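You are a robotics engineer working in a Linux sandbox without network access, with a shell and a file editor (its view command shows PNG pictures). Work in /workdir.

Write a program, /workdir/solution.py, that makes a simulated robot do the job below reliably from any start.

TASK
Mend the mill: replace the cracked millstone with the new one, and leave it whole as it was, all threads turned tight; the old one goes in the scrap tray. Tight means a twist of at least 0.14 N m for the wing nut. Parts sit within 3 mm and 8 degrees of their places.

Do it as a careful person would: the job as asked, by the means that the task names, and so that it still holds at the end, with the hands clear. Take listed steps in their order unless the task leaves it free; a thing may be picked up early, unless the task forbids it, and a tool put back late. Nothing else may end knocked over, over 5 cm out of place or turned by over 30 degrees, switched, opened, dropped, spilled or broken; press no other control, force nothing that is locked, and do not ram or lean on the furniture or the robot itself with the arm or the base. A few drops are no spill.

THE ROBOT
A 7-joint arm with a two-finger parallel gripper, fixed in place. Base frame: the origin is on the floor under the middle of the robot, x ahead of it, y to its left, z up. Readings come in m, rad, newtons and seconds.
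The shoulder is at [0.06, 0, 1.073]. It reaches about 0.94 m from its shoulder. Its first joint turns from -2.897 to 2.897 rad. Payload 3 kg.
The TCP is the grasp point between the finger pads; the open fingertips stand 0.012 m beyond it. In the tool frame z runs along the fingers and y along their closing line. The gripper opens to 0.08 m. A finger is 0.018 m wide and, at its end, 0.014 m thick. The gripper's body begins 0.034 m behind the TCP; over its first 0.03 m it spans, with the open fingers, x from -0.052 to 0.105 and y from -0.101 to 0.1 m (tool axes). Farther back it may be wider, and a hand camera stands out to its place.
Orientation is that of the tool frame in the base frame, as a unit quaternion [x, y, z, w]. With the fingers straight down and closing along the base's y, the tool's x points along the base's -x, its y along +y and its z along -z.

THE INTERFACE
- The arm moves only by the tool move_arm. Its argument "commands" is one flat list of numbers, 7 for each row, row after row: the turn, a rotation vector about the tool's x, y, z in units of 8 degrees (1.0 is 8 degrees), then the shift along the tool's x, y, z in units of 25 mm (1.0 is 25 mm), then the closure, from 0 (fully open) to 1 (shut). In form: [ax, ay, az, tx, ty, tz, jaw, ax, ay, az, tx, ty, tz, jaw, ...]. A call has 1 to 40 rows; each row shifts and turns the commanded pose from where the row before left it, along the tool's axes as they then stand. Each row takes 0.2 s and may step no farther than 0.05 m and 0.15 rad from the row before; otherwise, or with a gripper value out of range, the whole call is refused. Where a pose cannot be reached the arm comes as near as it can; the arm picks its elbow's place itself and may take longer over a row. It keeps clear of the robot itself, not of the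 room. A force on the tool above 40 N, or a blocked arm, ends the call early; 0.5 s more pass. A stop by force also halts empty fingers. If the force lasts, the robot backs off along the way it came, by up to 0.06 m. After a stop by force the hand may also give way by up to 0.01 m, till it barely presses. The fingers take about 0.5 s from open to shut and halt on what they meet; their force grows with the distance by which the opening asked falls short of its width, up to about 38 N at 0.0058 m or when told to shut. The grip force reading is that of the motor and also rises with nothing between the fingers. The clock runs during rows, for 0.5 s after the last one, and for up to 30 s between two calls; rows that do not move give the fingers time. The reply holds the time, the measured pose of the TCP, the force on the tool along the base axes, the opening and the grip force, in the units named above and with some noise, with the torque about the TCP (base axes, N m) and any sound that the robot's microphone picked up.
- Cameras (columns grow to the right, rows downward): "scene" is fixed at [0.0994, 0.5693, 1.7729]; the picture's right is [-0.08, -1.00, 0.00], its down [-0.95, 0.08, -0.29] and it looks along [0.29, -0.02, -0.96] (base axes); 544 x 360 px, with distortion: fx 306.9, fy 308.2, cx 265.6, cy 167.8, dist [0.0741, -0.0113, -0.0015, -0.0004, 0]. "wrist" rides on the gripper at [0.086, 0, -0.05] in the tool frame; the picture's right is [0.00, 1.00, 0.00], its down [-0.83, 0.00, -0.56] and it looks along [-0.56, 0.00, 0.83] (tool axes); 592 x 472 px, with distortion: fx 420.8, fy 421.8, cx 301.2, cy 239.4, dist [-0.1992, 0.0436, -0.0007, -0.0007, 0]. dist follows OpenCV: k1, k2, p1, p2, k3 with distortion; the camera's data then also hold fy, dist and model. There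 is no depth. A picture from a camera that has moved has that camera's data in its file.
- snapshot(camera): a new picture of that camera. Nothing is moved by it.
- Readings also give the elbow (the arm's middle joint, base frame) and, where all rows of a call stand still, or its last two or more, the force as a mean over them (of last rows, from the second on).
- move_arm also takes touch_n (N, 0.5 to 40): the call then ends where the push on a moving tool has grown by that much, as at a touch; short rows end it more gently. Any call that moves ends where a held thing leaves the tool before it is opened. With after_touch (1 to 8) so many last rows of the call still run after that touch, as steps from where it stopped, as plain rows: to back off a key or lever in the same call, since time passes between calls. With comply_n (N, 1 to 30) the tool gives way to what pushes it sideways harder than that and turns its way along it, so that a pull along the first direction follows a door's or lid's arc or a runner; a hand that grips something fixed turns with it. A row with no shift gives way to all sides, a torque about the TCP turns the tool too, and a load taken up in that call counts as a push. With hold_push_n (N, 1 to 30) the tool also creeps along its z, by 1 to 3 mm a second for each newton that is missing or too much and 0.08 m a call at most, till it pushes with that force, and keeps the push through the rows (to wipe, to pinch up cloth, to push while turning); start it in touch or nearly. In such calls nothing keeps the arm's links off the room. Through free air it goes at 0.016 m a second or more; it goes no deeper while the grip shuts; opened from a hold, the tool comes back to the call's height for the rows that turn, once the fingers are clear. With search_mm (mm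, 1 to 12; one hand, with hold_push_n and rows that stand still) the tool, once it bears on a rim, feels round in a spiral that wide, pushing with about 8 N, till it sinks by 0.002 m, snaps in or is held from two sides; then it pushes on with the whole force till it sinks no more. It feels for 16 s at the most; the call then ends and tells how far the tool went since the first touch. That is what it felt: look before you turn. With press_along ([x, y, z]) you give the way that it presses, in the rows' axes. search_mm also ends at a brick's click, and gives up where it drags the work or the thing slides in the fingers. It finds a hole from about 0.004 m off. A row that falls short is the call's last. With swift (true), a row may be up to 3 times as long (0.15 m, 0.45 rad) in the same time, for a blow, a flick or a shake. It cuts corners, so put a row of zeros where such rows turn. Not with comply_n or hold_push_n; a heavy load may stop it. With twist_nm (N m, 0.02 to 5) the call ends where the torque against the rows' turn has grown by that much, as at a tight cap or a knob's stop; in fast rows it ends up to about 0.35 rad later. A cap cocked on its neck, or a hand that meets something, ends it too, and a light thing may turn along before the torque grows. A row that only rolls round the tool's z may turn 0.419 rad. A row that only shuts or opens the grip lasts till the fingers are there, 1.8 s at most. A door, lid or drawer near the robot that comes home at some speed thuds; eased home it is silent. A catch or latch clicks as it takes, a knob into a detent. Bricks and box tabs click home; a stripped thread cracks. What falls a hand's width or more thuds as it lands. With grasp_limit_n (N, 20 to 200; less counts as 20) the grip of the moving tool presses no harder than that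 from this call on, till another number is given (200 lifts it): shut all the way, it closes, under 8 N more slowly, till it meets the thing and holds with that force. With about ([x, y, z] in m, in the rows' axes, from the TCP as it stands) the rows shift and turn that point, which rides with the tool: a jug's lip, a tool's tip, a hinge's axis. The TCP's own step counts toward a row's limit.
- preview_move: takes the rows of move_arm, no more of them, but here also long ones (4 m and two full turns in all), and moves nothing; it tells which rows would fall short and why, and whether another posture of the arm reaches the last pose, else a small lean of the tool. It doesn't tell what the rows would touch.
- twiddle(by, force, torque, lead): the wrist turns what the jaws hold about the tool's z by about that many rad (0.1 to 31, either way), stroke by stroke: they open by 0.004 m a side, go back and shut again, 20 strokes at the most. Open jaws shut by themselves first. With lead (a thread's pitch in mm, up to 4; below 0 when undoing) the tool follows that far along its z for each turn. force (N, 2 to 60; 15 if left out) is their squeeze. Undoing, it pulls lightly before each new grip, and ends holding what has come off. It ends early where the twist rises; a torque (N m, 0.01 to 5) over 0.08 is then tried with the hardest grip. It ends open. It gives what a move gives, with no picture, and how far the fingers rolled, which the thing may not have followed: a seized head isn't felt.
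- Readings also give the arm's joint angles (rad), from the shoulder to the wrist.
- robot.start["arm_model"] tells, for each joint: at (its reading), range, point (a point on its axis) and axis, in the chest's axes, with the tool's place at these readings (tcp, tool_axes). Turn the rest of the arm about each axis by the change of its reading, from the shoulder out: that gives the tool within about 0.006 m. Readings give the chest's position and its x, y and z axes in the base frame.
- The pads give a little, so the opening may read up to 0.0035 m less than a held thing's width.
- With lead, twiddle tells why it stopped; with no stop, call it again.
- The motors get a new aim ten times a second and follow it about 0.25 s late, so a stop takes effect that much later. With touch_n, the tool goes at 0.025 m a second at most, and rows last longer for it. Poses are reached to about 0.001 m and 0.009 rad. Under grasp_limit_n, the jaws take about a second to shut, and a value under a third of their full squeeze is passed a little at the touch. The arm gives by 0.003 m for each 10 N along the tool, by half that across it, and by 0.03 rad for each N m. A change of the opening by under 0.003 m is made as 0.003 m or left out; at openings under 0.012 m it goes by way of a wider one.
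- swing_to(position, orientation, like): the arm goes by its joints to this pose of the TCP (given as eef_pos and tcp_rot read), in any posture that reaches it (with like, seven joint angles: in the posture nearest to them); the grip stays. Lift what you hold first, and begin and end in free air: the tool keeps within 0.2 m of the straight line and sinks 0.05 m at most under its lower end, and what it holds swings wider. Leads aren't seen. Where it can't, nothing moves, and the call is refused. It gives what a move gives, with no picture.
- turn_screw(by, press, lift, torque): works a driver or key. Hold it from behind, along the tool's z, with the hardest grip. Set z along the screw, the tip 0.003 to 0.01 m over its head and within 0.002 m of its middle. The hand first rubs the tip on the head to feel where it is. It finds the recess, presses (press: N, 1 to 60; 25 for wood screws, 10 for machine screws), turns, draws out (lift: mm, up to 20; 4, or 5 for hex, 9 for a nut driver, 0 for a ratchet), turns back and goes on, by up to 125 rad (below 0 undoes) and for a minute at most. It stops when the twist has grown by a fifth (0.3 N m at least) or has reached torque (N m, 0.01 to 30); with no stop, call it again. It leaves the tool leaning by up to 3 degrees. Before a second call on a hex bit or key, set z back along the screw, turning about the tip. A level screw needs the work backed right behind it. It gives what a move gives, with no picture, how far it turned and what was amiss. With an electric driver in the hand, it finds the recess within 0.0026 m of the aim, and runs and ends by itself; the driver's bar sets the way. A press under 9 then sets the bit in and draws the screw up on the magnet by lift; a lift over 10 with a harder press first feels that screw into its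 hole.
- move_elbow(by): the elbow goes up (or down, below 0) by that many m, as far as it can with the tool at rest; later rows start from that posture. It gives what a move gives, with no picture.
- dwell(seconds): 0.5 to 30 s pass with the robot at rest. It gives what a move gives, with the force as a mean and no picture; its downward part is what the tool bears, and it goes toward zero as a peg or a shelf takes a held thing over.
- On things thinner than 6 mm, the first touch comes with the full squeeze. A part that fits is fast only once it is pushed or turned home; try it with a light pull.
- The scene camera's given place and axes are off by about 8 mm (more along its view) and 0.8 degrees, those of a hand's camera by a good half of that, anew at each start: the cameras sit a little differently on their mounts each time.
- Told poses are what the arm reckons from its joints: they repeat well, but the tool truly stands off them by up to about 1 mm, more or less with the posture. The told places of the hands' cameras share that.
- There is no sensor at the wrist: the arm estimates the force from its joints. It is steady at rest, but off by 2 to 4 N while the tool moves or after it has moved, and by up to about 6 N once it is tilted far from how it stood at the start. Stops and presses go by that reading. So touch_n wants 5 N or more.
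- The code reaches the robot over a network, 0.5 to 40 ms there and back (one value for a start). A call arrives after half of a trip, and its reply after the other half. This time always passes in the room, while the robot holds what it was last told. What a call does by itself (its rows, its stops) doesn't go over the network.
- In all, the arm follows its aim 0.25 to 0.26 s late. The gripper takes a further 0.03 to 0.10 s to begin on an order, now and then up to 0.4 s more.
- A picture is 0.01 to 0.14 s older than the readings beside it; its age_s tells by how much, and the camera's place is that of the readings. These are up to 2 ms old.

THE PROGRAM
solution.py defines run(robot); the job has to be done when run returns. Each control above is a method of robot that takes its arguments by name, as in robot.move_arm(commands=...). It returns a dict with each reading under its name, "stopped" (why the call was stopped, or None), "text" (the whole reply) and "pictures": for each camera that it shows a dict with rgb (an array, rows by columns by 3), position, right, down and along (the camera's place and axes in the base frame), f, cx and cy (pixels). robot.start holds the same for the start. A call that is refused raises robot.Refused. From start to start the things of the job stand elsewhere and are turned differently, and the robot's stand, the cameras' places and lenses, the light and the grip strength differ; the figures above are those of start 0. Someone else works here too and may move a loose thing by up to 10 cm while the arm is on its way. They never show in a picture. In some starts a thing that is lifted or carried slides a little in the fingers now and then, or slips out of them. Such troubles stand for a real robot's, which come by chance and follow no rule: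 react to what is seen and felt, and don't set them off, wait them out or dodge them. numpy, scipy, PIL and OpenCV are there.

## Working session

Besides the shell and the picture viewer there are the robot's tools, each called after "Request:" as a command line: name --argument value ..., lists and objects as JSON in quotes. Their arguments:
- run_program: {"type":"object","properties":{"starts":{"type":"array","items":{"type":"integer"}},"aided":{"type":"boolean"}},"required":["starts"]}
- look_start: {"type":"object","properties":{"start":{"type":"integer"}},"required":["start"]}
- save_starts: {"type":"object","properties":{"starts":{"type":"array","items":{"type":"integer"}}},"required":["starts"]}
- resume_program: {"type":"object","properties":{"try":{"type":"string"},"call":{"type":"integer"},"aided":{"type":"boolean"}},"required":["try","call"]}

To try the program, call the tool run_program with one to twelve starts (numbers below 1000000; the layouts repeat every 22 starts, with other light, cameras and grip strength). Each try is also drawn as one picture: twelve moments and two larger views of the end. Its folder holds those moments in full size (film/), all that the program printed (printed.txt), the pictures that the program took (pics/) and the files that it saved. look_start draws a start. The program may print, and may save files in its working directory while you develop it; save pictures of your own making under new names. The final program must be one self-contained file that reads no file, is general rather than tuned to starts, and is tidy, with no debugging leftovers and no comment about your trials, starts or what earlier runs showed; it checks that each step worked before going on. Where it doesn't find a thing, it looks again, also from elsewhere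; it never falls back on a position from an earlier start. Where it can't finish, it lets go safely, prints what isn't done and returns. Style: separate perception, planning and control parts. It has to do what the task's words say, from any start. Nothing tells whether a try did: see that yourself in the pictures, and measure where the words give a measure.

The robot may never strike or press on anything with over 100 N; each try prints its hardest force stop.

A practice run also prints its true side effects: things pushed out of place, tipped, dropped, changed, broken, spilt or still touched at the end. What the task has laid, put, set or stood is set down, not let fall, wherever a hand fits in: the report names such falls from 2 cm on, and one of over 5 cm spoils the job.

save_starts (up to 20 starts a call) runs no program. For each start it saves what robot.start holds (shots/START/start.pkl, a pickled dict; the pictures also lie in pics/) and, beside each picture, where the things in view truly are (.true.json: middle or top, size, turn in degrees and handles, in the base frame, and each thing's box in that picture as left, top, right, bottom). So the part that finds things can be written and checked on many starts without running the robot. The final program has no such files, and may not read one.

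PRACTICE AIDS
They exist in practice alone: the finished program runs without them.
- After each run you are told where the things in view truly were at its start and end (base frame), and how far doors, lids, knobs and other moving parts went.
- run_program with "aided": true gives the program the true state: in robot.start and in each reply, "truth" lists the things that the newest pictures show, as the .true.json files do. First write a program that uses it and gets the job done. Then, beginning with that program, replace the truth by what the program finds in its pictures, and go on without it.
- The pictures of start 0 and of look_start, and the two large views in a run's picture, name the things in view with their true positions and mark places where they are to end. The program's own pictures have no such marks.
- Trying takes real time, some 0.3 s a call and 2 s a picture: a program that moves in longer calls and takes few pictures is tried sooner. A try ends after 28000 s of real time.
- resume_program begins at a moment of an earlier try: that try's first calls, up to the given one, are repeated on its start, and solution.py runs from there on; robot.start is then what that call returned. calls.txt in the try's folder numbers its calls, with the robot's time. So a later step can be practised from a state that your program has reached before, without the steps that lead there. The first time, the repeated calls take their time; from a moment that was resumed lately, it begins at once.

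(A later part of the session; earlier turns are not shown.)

View /workdir/dev/a.png

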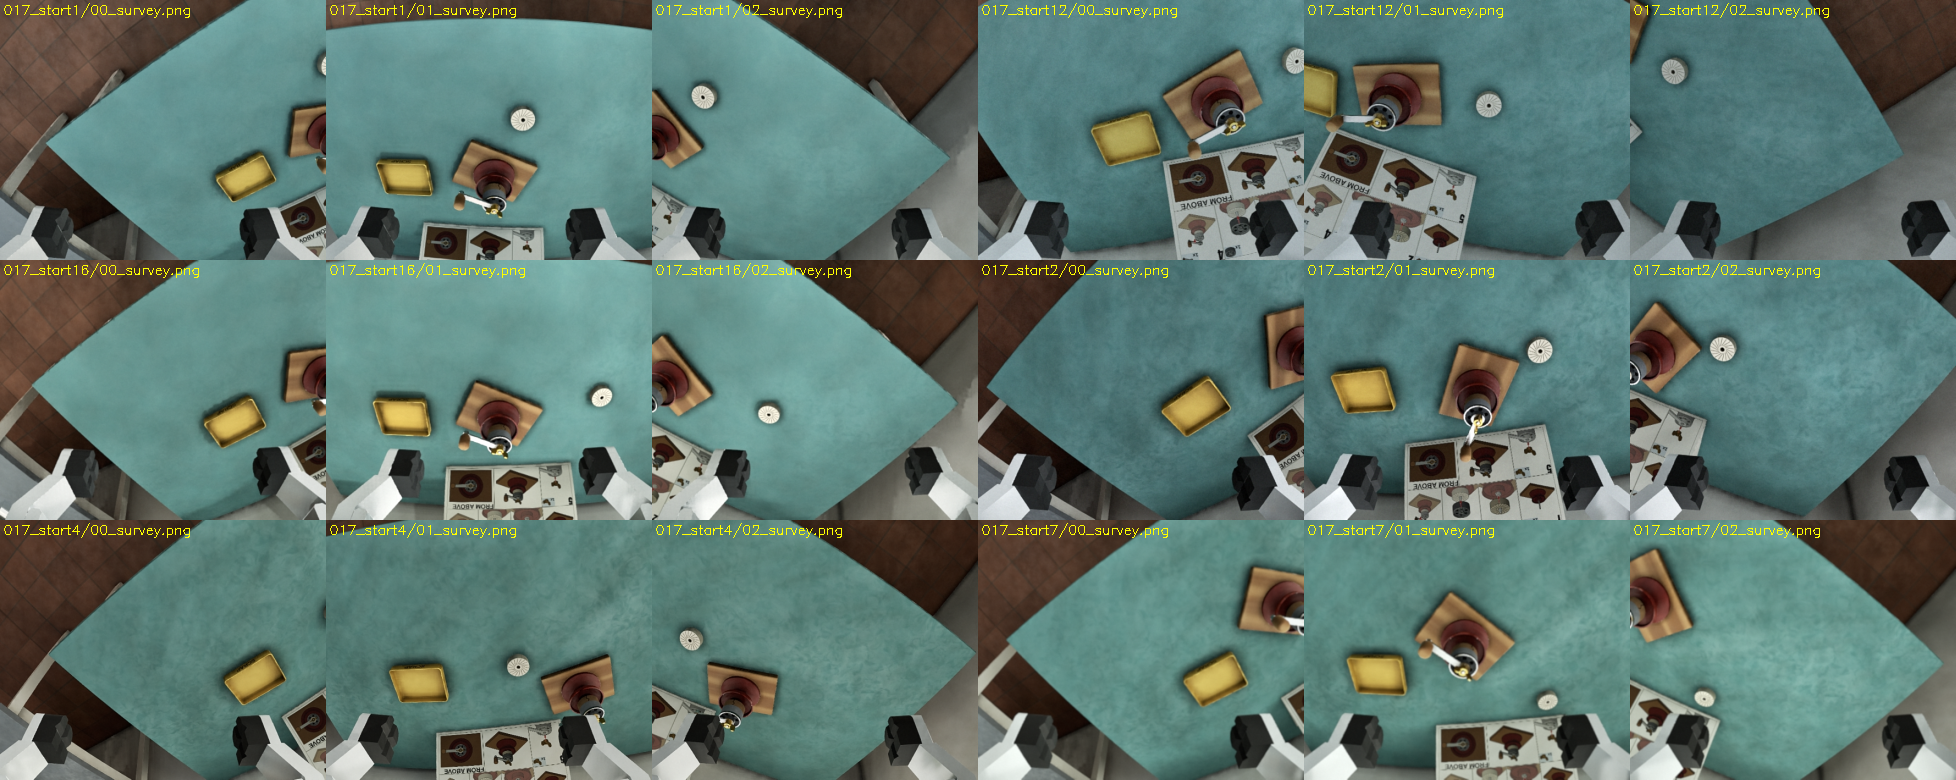

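```bash
cd /workdir; ls; ls src dev runs; cat src/10_geometry.py src/20_shape.py
```

```text
dev
pics
runs
shots
solution.py
src
start0
dev:
a.png
b.png
c.png
cal.pkl
cal2.pkl
ctl1.py
dv.py
kin0.py
lib0.py
m0.png
m12.png
m9.pkl
mont.py
ortho.py
pm.py
t1.py
t2.py
t3.py
t4.py
t5.py
tile.py

runs:
002_start1
003_start9
004_start9
005_start9
006_start9
007_start9
008_start9
009_start9
011_start9
012_start9
013_start9
014_start9
015_start9
016_start0
016_start12
016_start16
016_start18
016_start3
016_start7
017_start1
017_start12
017_start16
017_start2
017_start4
017_start7

src:
10_geometry.py
20_shape.py
25_parts.py
30_view.py
35_find.py
"""Mend the seed mill: take it apart, scrap the cracked stone and rebuild it with the new one."""
import collections
import functools
import itertools

import cv2
import numpy as np
from scipy.spatial import ConvexHull
from scipy.spatial.transform import Rotation

rad = np.radians
UP = np.array([0.0, 0.0, 1.0])

TABLE = 0.74            # height of the table top; heights on the mill count from it
SPINDLE_TIP = 0.150
THREAD_TOP = 0.144      # the nut's underside stands this high where its thread takes
PITCH = 0.00125
SHOULDER = np.array([0.06, 0.0, 0.0])


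# ---------------------------------------------------------------- geometry

def turn(vector):
    return Rotation.from_rotvec(vector).as_matrix()


def turn_vector(matrix):
    return Rotation.from_matrix(matrix).as_rotvec()


def frame(position=(0, 0, 0), axes=np.eye(3)):
    pose = np.eye(4)
    pose[:3, :3], pose[:3, 3] = axes, position
    return pose


def upright(position, yaw):
    return frame(position, turn(UP * yaw))


def invert(pose):
    return frame(-pose[:3, :3].T @ pose[:3, 3], pose[:3, :3].T)


def carry(pose, points):
    return np.asarray(points) @ pose[:3, :3].T + pose[:3, 3]


def shifted(pose, shift):
    return frame(pose[:3, 3] + shift, pose[:3, :3])


def turned(pose, vector, centre):
    """The pose after a turn about a point, both given in the base frame."""
    return frame(centre, turn(vector)) @ frame(-np.asarray(centre)) @ pose


def yaw_of(pose):
    return np.arctan2(pose[1, 0], pose[0, 0])


def tilt_of(pose):
    return np.arccos(np.clip(pose[2, 2], -1, 1))


def wrap(angle, period=2 * np.pi):
    return (angle + period / 2) % period - period / 2


def heading(angle):
    return np.stack([np.cos(angle), np.sin(angle), np.zeros_like(angle, dtype=float)], -1)


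def length(vector):
    return np.linalg.norm(vector, axis=-1)


def pose_error(pose, guess):
    return np.r_[pose[:3, 3] - guess[:3, 3], turn_vector(pose[:3, :3] @ guess[:3, :3].T)]


def nudged(pose, change):
    return frame(pose[:3, 3] + change[:3], turn(change[3:]) @ pose[:3, :3])


# ---------------------------------------------------------------- shapes of the things

class Shape:
    """A rigid thing as the edges that a picture shows of it and the convex solids that fill it.

    Edges run anticlockwise seen from above; their sign says whether the inner side is the
    brighter (1) or the darker (-1) one, or that this is unknown (0).
    """

    def __init__(self, spacing):
        self.spacing = spacing
        self.marks = np.zeros((0, 7))
        self.cones = []
        self.solids = []

    def line(self, start, end, sign=0):
        start, end = np.array(start, float), np.array(end, float)
        count = max(2, int(length(end - start) / self.spacing))
        points = start + np.outer((np.arange(count) + 0.5) / count, end - start)
        self._mark(points, np.tile((end - start) / length(end - start), (count, 1)), sign)

    def loop(self, corners, sign=0):
        for start, end in zip(corners, np.roll(corners, -1, 0)):
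            self.line(start, end, sign)

    def ring(self, radius, z, sign=0, centre=(0, 0)):
        count = max(12, int(2 * np.pi * radius / self.spacing))
        angles = np.arange(count) * 2 * np.pi / count
        self._mark(radius * heading(angles) + [*centre, z], heading(angles + np.pi / 2), sign)

    def cone(self, low_radius, low, high_radius, high, centre=(0, 0), outline=True):
        around = heading(np.arange(24) * np.pi / 12)
        self.solid(np.vstack([low_radius * around + [*centre, low], high_radius * around + [*centre, high]]))
        if outline:
            self.cones.append((low_radius, low, high_radius, high, np.array([*centre, 0.0])))

    def block(self, low, high):
        self.solid(np.array(list(itertools.product(*zip(low, high)))))

    def solid(self, corners):
        planes = np.unique(np.round(ConvexHull(corners).equations, 6), axis=0)
        self.solids.append((corners, planes))

    def _mark(self, points, tangents, sign):
        self.marks = np.vstack([self.marks, np.column_stack([points, tangents, np.full(len(points), sign)])])

    def edges(self, eye):
        """Edge samples (point, tangent, sign), with the outlines of round parts as seen from eye."""
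        marks = [self.marks]
        for low_radius, low, high_radius, high, centre in self.cones:
            away = eye - centre
            radius = low_radius + (high_radius - low_radius) * (away[2] - low) / (high - low)
            if abs(radius) >= length(away[:2]):
                continue
            count = max(2, int((high - low) / self.spacing))
            for side in (-1, 1):
                out = heading(np.arctan2(away[1], away[0]) + side * np.arccos(radius / length(away[:2])))
                run = (high_radius - low_radius) * out + (high - low) * UP
                points = centre + low_radius * out + low * UP + np.outer((np.arange(count) + 0.5) / count, run)
                marks.append(np.column_stack([points, np.tile([*run / length(run), 0], (count, 1))]))
        return np.vstack(marks)

    def hides(self, points, eye, margin):
        """Which points lie behind the solids, grown by margin; all in the shape's own frame."""
        hidden = np.zeros(len(points), bool)
        for _, planes in self.solids:
            start = points @ planes[:, :3].T + planes[:, 3] - margin
            rate = (eye - points) @ planes[:, :3].T + 1e-12
            crossing = -start / rate
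            enter = np.where(rate < 0, crossing, 0).max(1).clip(0)
            leave = np.where(rate > 0, crossing, 1).min(1).clip(None, 1)
            hidden |= enter < leave
        return hidden

    def distance(self, points):
        """A lower bound of each point's distance from the solids, below zero inside them."""
        return np.min([(points @ planes[:, :3].T + planes[:, 3]).max(-1) for _, planes in self.solids], 0)

    def corners(self):
        return np.vstack([corners for corners, _ in self.solids])


def rectangle(half_x, half_y, z):
    return np.array([[half_x, half_y, z], [-half_x, half_y, z], [-half_x, -half_y, z], [half_x, -half_y, z]])
```

```bash
cd /workdir; cat src/25_parts.py src/30_view.py src/35_find.py
```

```text
def foot_shape():
    shape = Shape(0.004)
    shape.block([-0.0997, -0.0746, 0], [0.0997, 0.0746, 0.016])
    shape.loop(rectangle(0.0997, 0.0746, 0.0155), 1)
    shape.cone(0.0578, 0.022, 0.024, 0.040, outline=False)
    shape.ring(0.0578, 0.022, -1)
    shape.cone(0.044, 0.058, 0.0488, 0.0735, outline=False)
    shape.ring(0.0488, 0.0735)
    shape.ring(0.0457, 0.0735, -1)
    shape.cone(0.021, 0.030, 0.021, 0.082, outline=False)
    shape.ring(0.021, 0.082, 1)
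    shape.cone(0.004, 0.087, 0.004, SPINDLE_TIP - 0.001)
    shape.ring(0.003, SPINDLE_TIP, 1)
    return shape


def stone_shape(grooved):
    shape = Shape(0.002)
    shape.cone(0.0288, 0, 0.0288, 0.02)
    shape.ring(0.0288, 0)
    shape.ring(0.0288, 0.02)
    if grooved:
        for angle in rad(np.arange(-1.7, 358, 20)):
            for y, sign in ((0.0066, 1), (0.0055, -1)):
                shape.line(*carry(upright(0.02 * UP, angle), [[0.0075, y, 0], [0.026, y, 0]]), sign)
    return shape


def runner_shape():
    shape = Shape(0.002)
    shape.cone(0.029, 0, 0.029, 0.022)
    shape.cone(0.009, 0.022, 0.009, 0.028, outline=False)
    shape.ring(0.029, 0)
    shape.ring(0.029, 0.026)
    shape.ring(0.0261, 0.026, -1)
    for angle in rad(np.arange(0, 360, 60)):
        shape.ring(0.0044, 0.0218, -1, 0.0174 * heading(angle)[:2])
    return shape


def crank_shape():
    shape, knob = Shape(0.0015), (0.0857, 0)
    shape.cone(0.014, 0, 0.014, 0.0118)
    shape.ring(0.014, 0)
    shape.ring(0.014, 0.0118)
    shape.ring(0.0058, 0.0118)
    shape.block([0, -0.007, 0.0075], [0.093, 0.007, 0.0115])
    for y in (-0.007, 0.007):
        shape.line([0.014, y, 0.0113], [0.08, y, 0.0113])
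    shape.cone(0.0055, 0, 0.0055, 0.0075, knob, outline=False)
    shape.cone(0.0065, 0.0115, 0.0117, 0.021, knob)
    shape.cone(0.0117, 0.021, 0.0117, 0.044, knob)
    shape.cone(0.0117, 0.044, 0.008, 0.048, knob, outline=False)
    return shape


def nut_shape():
    shape = Shape(0.0012)
    shape.cone(0.009, 0, 0.009, 0.012)
    shape.ring(0.009, 0)
    shape.ring(0.009, 0.012)
    shape.ring(0.0049, 0.012, -1)
    wing = 0.001 * np.array([[7.2, 12], [10.8, 22], [13.5, 24.2], [18.4, 23.6], [20.6, 21], [20.4, 12], [18, 9], [9, 4.5]])
    for side in (-1, 1):
        faces = [np.array([[side * x, y, z] for x, z in wing]) for y in (-0.00195, 0.00195)]
        shape.solid(np.vstack(faces))
        for face in faces:
            for start, end in zip(face, face[1:]):
                shape.line(start, end)
    return shape


def tray_shape():
    shape = Shape(0.005)
    shape.block([-0.075, -0.06, 0], [0.075, 0.06, 0.004])
    for side in (-1, 1):
        shape.block([side * 0.072, -0.06, 0], [side * 0.075, 0.06, 0.025])
        shape.block([-0.075, side * 0.057, 0], [0.075, side * 0.06, 0.025])
    shape.loop(rectangle(0.0746, 0.0596, 0.0246))
    shape.loop(rectangle(0.0746, 0.0596, 0.001))
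    return shape


def leaflet_shape():
    """The sheet leans back from the middle of its lower edge, toward y."""
    shape = Shape(0.008)
    sheet = np.array([[-0.211, 0, 0.002], [0.211, 0, 0.002], [0.211, 0.15, 0.265], [-0.211, 0.15, 0.265]])
    shape.solid(np.vstack([sheet, [[-0.211, 0.19, 0], [0.211, 0.19, 0]]]))
    shape.loop(sheet)
    return shape


@functools.lru_cache(maxsize=None)
def finger_shape(gap):
    shape = Shape(0.002)
    for side in (-1, 1):
        tip = [[x, side * (gap / 2 + y), z] for x in (-0.009, 0.009) for y in (0, 0.0145) for z in (-0.007, 0.011)]
        root = [[x, side * (gap / 2 + y), -0.034] for x in (-0.011, 0.011) for y in (0.010, 0.027)]
        shape.solid(np.array(tip))
        shape.solid(np.array(tip[::2] + root))
    return shape


def palm_shape():
    shape = Shape(0.01)
    shape.solid(np.vstack([rectangle(0.022, 0.102, -0.034), rectangle(0.032, 0.104, -0.06), rectangle(0.032, 0.104, -0.1)]))
    shape.cone(0.053, -0.25, 0.053, -0.06)
    shape.block([0.03, -0.022, -0.085], [0.106, 0.022, -0.034])
    return shape


PALM = palm_shape()


class Thing:
    """Something on the table: what is known of its kind, and its pose once it has been seen.

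    colour is the one by which it is spotted; that colour covers about area (m^2) around spot.
    symmetry is the turn about its axis after which it looks the same, seat its height on the mill.
    """

    def __init__(self, name, shape, colour, area, spot, symmetry, seat=None, lying=()):
        self.name, self.shape, self.colour, self.area = name, shape, colour, area
        self.spot, self.symmetry, self.seat = np.array(spot, float), rad(symmetry), seat
        self.rests = [np.eye(4)]
        for roll in rad(lying):
            axes = turn([roll, 0, 0])
            self.rests.append(frame(-UP * (shape.corners() @ axes[2]).min(), axes))
        self.pose = None

    @property
    def position(self):
        return self.pose[:3, 3]

    @property
    def middle(self):
        return carry(self.pose, self.spot)


# ---------------------------------------------------------------- perception

def camera_pose(picture):
    axes = np.column_stack([picture['right'], picture['down'], picture['along']])
    return frame(picture['position'], turn(turn_vector(axes)))


def chroma(rgb):
    logs = np.log(rgb.astype(np.float32) + 6)
    return logs[..., [0, 2]] - logs[..., [1]]


def commonest_chroma(rgb):
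    values = chroma(cv2.blur(rgb, (5, 5)))[::3, ::3].reshape(-1, 2)
    counts, first, second = np.histogram2d(*values.T, bins=60, range=[[-1.5, 1.5]] * 2)
    row, column = np.unravel_index(cv2.blur(counts, (3, 3)).argmax(), counts.shape)
    return np.array([first[row], second[column]]) + 0.025


class Mount:
    """How the hand camera sits on the tool: as told, and the correction found by calibration."""

    def __init__(self, told, table_chroma):
        self.told = told
        self.correction = np.eye(4)
        self.table_chroma = table_chroma


class View:
    """One picture of the hand camera, with its colours scaled so that the table is (1, 1, 1)."""

    def __init__(self, picture, mount, gap):
        self.mount = mount
        self.told = camera_pose(picture)
        self.tool = self.told @ invert(mount.told)
        self.fingers = finger_shape(round(gap, 3))
        self.focal = np.array([picture['f'], picture['fy']])
        self.centre = np.array([picture['cx'], picture['cy']])
        self.lens = np.array(picture['dist'], float)
        rgb = np.asarray(picture['rgb'])
        self.size = np.array(rgb.shape[1::-1])
        smooth = cv2.GaussianBlur(rgb, (0, 0), 1.2)
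        alike = length(chroma(smooth) - mount.table_chroma) < 0.2
        table = np.median(smooth[alike] if alike.sum() > 500 else smooth.reshape(-1, 3), axis=0)
        self.image = cv2.GaussianBlur(rgb.astype(np.float32), (0, 0), 0.6) * np.float32(1 / table[1])
        self.colour = (smooth / table).astype(np.float32)
        self._gradients = {}

    @property
    def camera(self):
        return self.told @ self.mount.correction

    @property
    def eye(self):
        return self.camera[:3, 3]

    def gradients(self, step):
        """The colour's change across and down the picture, over about step pixels."""
        if step not in self._gradients:
            smooth = cv2.GaussianBlur(self.image, (0, 0), 0.55 * step)
            self._gradients[step] = [cv2.Sobel(smooth, -1, *order, scale=step / 8) for order in ((1, 0), (0, 1))]
        return self._gradients[step]

    def project(self, points):
        """Pixels of base-frame points; those far outside the picture get a place off it."""
        local = carry(invert(self.camera), points)
        depth = np.maximum(local[..., 2], 1e-3)
        x, y = np.clip(local[..., 0] / depth, -1.2, 1.2), np.clip(local[..., 1] / depth, -1.2, 1.2)
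        k1, k2, p1, p2, k3 = self.lens
        square = x * x + y * y
        scale = 1 + square * (k1 + square * (k2 + square * k3))
        bent = np.stack([x * scale + 2 * p1 * x * y + p2 * (square + 2 * x * x),
                         y * scale + p1 * (square + 2 * y * y) + 2 * p2 * x * y], -1)
        return bent * self.focal + self.centre

    def on_level(self, pixels, z):
        """Where the rays through these pixels meet the level plane at height z."""
        matrix = np.array([[self.focal[0], 0, self.centre[0]], [0, self.focal[1], self.centre[1]], [0, 0, 1]])
        flat = cv2.undistortPoints(np.array(pixels, float).reshape(-1, 1, 2), matrix, self.lens)[:, 0]
        rays = np.column_stack([flat, np.ones(len(flat))]) @ self.camera[:3, :3].T
        return self.eye + rays * ((z - self.eye[2]) / np.minimum(rays[:, 2], -1e-3))[:, None]

    def mask(self, colour):
        """The pixels of a colour, judged against that of the table."""
        red, green, blue = np.moveaxis(self.colour + 0.04, -1, 0)
        warm, cold = red / green, blue / green
        return {'table': (warm < 1.22) & (np.abs(cold - 1) < 0.2),
                'red': warm > 2.8,
                'tan': (warm > 1.6) & (warm < 2.6) & (cold > 0.5) & (cold < 0.82),
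                'yellow': (warm < 2.4) & (cold < 0.56),
                'grey': (warm > 1.25) & (warm < 1.9) & (cold > 0.8),
                'white': (warm > 1.25) & (warm < 1.9) & (cold > 0.76) & (green > 0.75)}[colour]

    def covered(self, bodies):
        """The pixels that the fingers and these bodies take up."""
        cover = np.zeros(self.size[::-1], np.uint8)
        for shape, pose in [(self.fingers, self.tool), *bodies]:
            for corners, _ in shape.solids:
                points = carry(pose, corners)
                points = (points[:, None] + (points - points[:, None]) * np.linspace(0, 0.5, 4)[:, None, None, None])
                points = points[(points - self.eye) @ self.camera[:3, 2] > 0.01]
                if len(points):
                    cv2.fillConvexPoly(cover, cv2.convexHull(self.project(points).astype(np.int32)), 1)
        return cv2.dilate(cover, np.ones((9, 9))) > 0

    def shows(self, mask, points):
        """Which points lie in the picture on the pixels of a mask."""
        pixels = self.project(points)
        inside = self.inside(pixels)
        columns, rows = (pixels * inside[..., None]).round().astype(int).T
        return inside & mask[rows, columns].T

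    def inside(self, pixels, border=3):
        return np.all((pixels > border) & (pixels < self.size - 1 - border), -1)

    def sees(self, points, others=()):
        """Which points lie in the picture and behind neither the fingers nor the other things."""
        seen = self.inside(self.project(points))
        for shape, pose in [(self.fingers, self.tool), *others]:
            back = invert(pose)
            seen[seen] = ~shape.hides(carry(back, points[seen]), carry(back, self.eye), 0.001)
        return seen

    def edges(self, shape, pose, others=()):
        """The visible edge samples of a shape at a pose, in the shape's frame."""
        eye = carry(invert(pose), self.eye)
        marks = shape.edges(eye)
        marks = marks[~shape.hides(marks[:, :3], eye, -0.0005)]
        return marks[self.sees(carry(pose, marks[:, :3]), others)]

    def normals(self, points, tangents):
        """Pixels of edge samples and the unit steps across the edges toward their inner sides."""
        pixels = self.project(points)
        run = self.project(points + 1e-4 * tangents) - pixels
        return pixels, run[..., ::-1] * [1, -1] / (length(run)[..., None] + 1e-9)


def sample(image, pixels):
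    pixels = np.asarray(pixels, np.float32)
    return cv2.remap(image, pixels[..., 0], pixels[..., 1], cv2.INTER_LINEAR, borderMode=cv2.BORDER_REPLICATE)


def contrast(change, signs):
    """How strongly colour steps (last axis) speak for edges of the given signs."""
    return np.where(signs == 0, length(change) / np.sqrt(3), (signs * change.mean(-1)).clip(0))


def match_edges(view, shape, pose, reach, others=()):
    """For each visible edge sample, the step in pixels to the likeliest picture edge within reach.

    Returns the points, the steps, how a point's motion changes its step, and the edges' strengths.
    """
    marks = view.edges(shape, pose, others)
    points = carry(pose, marks[:, :3])
    if len(marks) == 0:
        return points, np.zeros(0), np.zeros((0, 3)), np.zeros(0)
    pixels, normals = view.normals(points, marks[:, 3:6] @ pose[:3, :3].T)
    steps = np.arange(-np.ceil(reach) - 2, np.ceil(reach) + 2.1, 0.5)
    across = pixels[:, None] + steps[:, None] * normals[:, None]
    along = normals[:, None, ::-1] * [1, -1]
    profile = sum(sample(view.image, across + side * along) for side in (-1, 0, 1)) / 3
    strength = contrast(profile[:, 3:] - profile[:, :-3], marks[:, 6:])
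    steps = (steps[3:] + steps[:-3])[1:-1] / 2
    before, here, after = strength[:, :-2], strength[:, 1:-1], strength[:, 2:]
    merit = np.sqrt(here) * np.exp(-(steps / reach) ** 2) * ((here >= before) & (here > after))
    best = np.arange(len(marks)), merit.argmax(1)
    bend = np.minimum(before[best] - 2 * here[best] + after[best], -1e-6)
    offsets = steps[best[1]] + (0.25 * (before[best] - after[best]) / bend).clip(-0.5, 0.5)
    slopes = np.column_stack([((view.project(points + 1e-5 * axis) - pixels) * normals).sum(1) / 1e-5
                              for axis in np.eye(3)])
    return points, offsets, slopes, np.where(merit[best] > 0, (here[best] - 0.015) / 0.04, 0).clip(0, 1)


def edge_weights(offsets, strengths, reach):
    return strengths / (1 + (offsets / (0.35 * reach)) ** 2) ** 2


Sighting = collections.namedtuple('Sighting', 'pose quality information')


def fit(view, shape, guess, spread, others=(), start=None, reaches=(5, 4, 3, 2, 2)):
    """The pose near guess whose edges lie best on the picture's; its quality is the share that do.

    spread tells how far the pose may differ: shifts along and turns about the base axes.
    """
    pose, prior = guess if start is None else start, 1 / np.square(spread)
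    for reach in reaches:
        points, offsets, slopes, strengths = match_edges(view, shape, pose, reach, others)
        if len(points) < 20:
            return Sighting(pose, 0.0, np.diag(prior))
        rates = np.hstack([slopes, np.cross(points - pose[:3, 3], slopes)])
        change = np.zeros(6)
        for _ in range(3):
            weighted = rates.T * edge_weights(offsets - rates @ change, strengths, reach) * 4 / reach ** 2
            information = weighted @ rates + np.diag(prior)
            change = np.linalg.solve(information, weighted @ offsets - prior * pose_error(pose, guess))
        pose = nudged(pose, change)
    return Sighting(pose, float(np.mean(strengths * (np.abs(offsets - rates @ change) < 1.2))), information)


def slide(view, shape, pose, spread, others):
    """Slide a shape's outline over the picture; returns (score, pose) for the places where it matches."""
    marks = view.edges(shape, pose, others)
    if len(marks) < 20:
        return []
    marks = marks[np.linspace(0, len(marks) - 1, min(len(marks), 240)).astype(int)]
    points = carry(pose, marks[:, :3])
    pixels, normals = view.normals(points, marks[:, 3:6] @ pose[:3, :3].T)
    middle = points.mean(0)
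    rates = (view.project(middle + 1e-4 * np.eye(3)) - view.project(middle)).T / 1e-4 * spread[:3]
    radius = 2.5 * np.linalg.norm(rates, 2)
    step = int(np.clip(radius / 14, 2, 4))
    axis = np.arange(-(radius // step) - 1, radius // step + 2) * step
    grid = np.stack(np.meshgrid(axis, axis), -1).reshape(-1, 2)
    across, down = (sample(gradient, pixels + grid[:, None]) for gradient in view.gradients(step))
    strength = contrast(across * normals[:, :1] + down * normals[:, 1:], marks[:, 6])
    scores = (strength / (strength + 0.08)).mean(1).astype(np.float32)
    peaks = np.flatnonzero(scores >= cv2.dilate(scores.reshape(len(axis), -1), np.ones((3, 3))).ravel())
    back = np.linalg.pinv(rates) * np.array(spread[:3])[:, None]
    return [(scores[peak], shifted(pose, back @ grid[peak])) for peak in peaks[np.argsort(-scores[peaks])[:3]]]


def locate(view, shape, guesses, spread, others=(), tries=3):
    """The best sighting of a shape that lies within spread of one of the guessed poses."""
    places = [(score, start, guess) for guess in guesses
              for score, start in slide(view, shape, guess, spread, others)]
    places.sort(key=lambda place: -place[0])
    sightings = [fit(view, shape, guess, spread, others, start) for _, start, guess in places[:tries]]
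    return max(sightings, key=lambda seen: seen.quality, default=Sighting(guesses[0], 0.0, None))


def calibrate(views, sightings, guess):
    """Correct the camera's mount so that sightings of one standing thing agree; returns its pose."""
    mount = views[0].mount
    information = np.diag(1 / np.square([0.05, 0.05, 0.001, 0.001, 0.001, 1] + [0.005, 0.005, 0.008] + [0.01] * 3))
    pull = -information @ np.r_[np.zeros(6), pose_error(mount.correction, np.eye(4))]
    for view, seen in zip(views, sightings):
        axes = view.told[:3, :3]
        lever = np.cross(axes.T, seen.pose[:3, 3] - view.eye).T
        rates = np.hstack([np.eye(6), -np.block([[axes, lever], [np.zeros((3, 3)), axes]])])
        weight = np.linalg.inv(np.linalg.inv(seen.information) + np.diag(np.square([0.0003] * 3 + [0.002] * 3)))
        information += rates.T @ weight @ rates
        pull += rates.T @ weight @ pose_error(seen.pose, guess)
    change = np.linalg.solve(information, pull)
    mount.correction = nudged(mount.correction, change[6:])
    return nudged(guess, change[:6])


def spot(view, thing, bodies, table):
    """Places of patches that have the thing's colour and about its size, the likeliest first."""
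    mask = (view.mask(thing.colour) & ~view.covered(bodies)).astype(np.uint8)
    mask = cv2.morphologyEx(cv2.morphologyEx(mask, cv2.MORPH_OPEN, np.ones((3, 3))), cv2.MORPH_CLOSE, np.ones((5, 5)))
    ground = view.mask('table') | view.mask('tan') | view.mask('yellow')
    found = []
    for outline in cv2.findContours(mask, cv2.RETR_EXTERNAL, cv2.CHAIN_APPROX_NONE)[0]:
        if len(outline) < 12:
            continue
        flat = cv2.convexHull(view.on_level(outline[:, 0], table + thing.spot[2])[:, :2].astype(np.float32))
        moments = cv2.moments(flat)
        if not thing.area / 5 < moments['m00'] < thing.area * 5:
            continue
        place = np.array([moments['m10'] / moments['m00'], moments['m01'] / moments['m00'], table + thing.spot[2]])
        patch = cv2.fillConvexPoly(np.zeros_like(mask), cv2.convexHull(outline), 1)
        around = cv2.dilate(patch, np.ones((19, 19))) > cv2.dilate(patch, np.ones((11, 11)))
        if around.any() and ground[around].mean() > 0.35 and length((place - SHOULDER)[:2]) < 1.0:
            found.append((abs(np.log(moments['m00'] / thing.area)) - ground[around].mean(), place))
    return [place for _, place in sorted(found, key=lambda entry: entry[0])]


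def recognise(view, thing, place, floor, bodies, spread=0.006):
    """The best sighting of a thing that rests somehow on a level floor, at a place from spot."""
    sightings = []
    for rest in thing.rests:
        period = thing.symmetry if rest[2, 2] > 0.9 else 2 * np.pi
        guesses = []
        for yaw in np.arange(0, period - 1e-6, rad(10)):
            pose = upright(floor * UP, yaw) @ rest
            middle = carry(pose, thing.spot)
            guesses.append(shifted(pose, view.on_level(view.project(place), middle[2])[0] - middle))
        sightings.append(locate(view, thing.shape, guesses, [spread, spread, 0.003, 0.03, 0.03, 0.15], bodies, 4))
    return max(sightings, key=lambda seen: seen.quality)


def find_leaflet(view, shape, table):
    """Sightings of the leaflet, from straight borders between the table and something white."""
    cell, size = 0.004, 400
    corner = view.on_level([view.centre], table)[0] - [cell * size / 2, cell * size / 2, 0]
    grid = corner + cell * np.stack([*np.meshgrid(np.arange(size), np.arange(size)), np.zeros((size, size))], -1)
    white = view.shows(view.mask('grey') & ~view.covered([]), grid)
    border = white & (cv2.dilate(view.shows(view.mask('table'), grid).astype(np.uint8), np.ones((5, 5))) > 0)
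    lines = cv2.HoughLinesP(border.astype(np.uint8), 1, rad(0.5), 25, minLineLength=0.12 / cell, maxLineGap=0.1 / cell)
    guesses = []
    for line in [] if lines is None else lines[:10]:
        first, last = grid[line[0, 1], line[0, 0]], grid[line[0, 3], line[0, 2]]
        if np.cross(last - first, first - view.eye)[2] < 0:
            first, last = last, first
        run = (last - first) / length(last - first)
        guesses += [upright(middle, np.arctan2(run[1], run[0])) for middle in (first + 0.211 * run, last - 0.211 * run)]
    return [locate(view, shape, [guess], [0.008, 0.008, 0.001, 0.003, 0.003, 0.05], tries=1) for guess in guesses]
```

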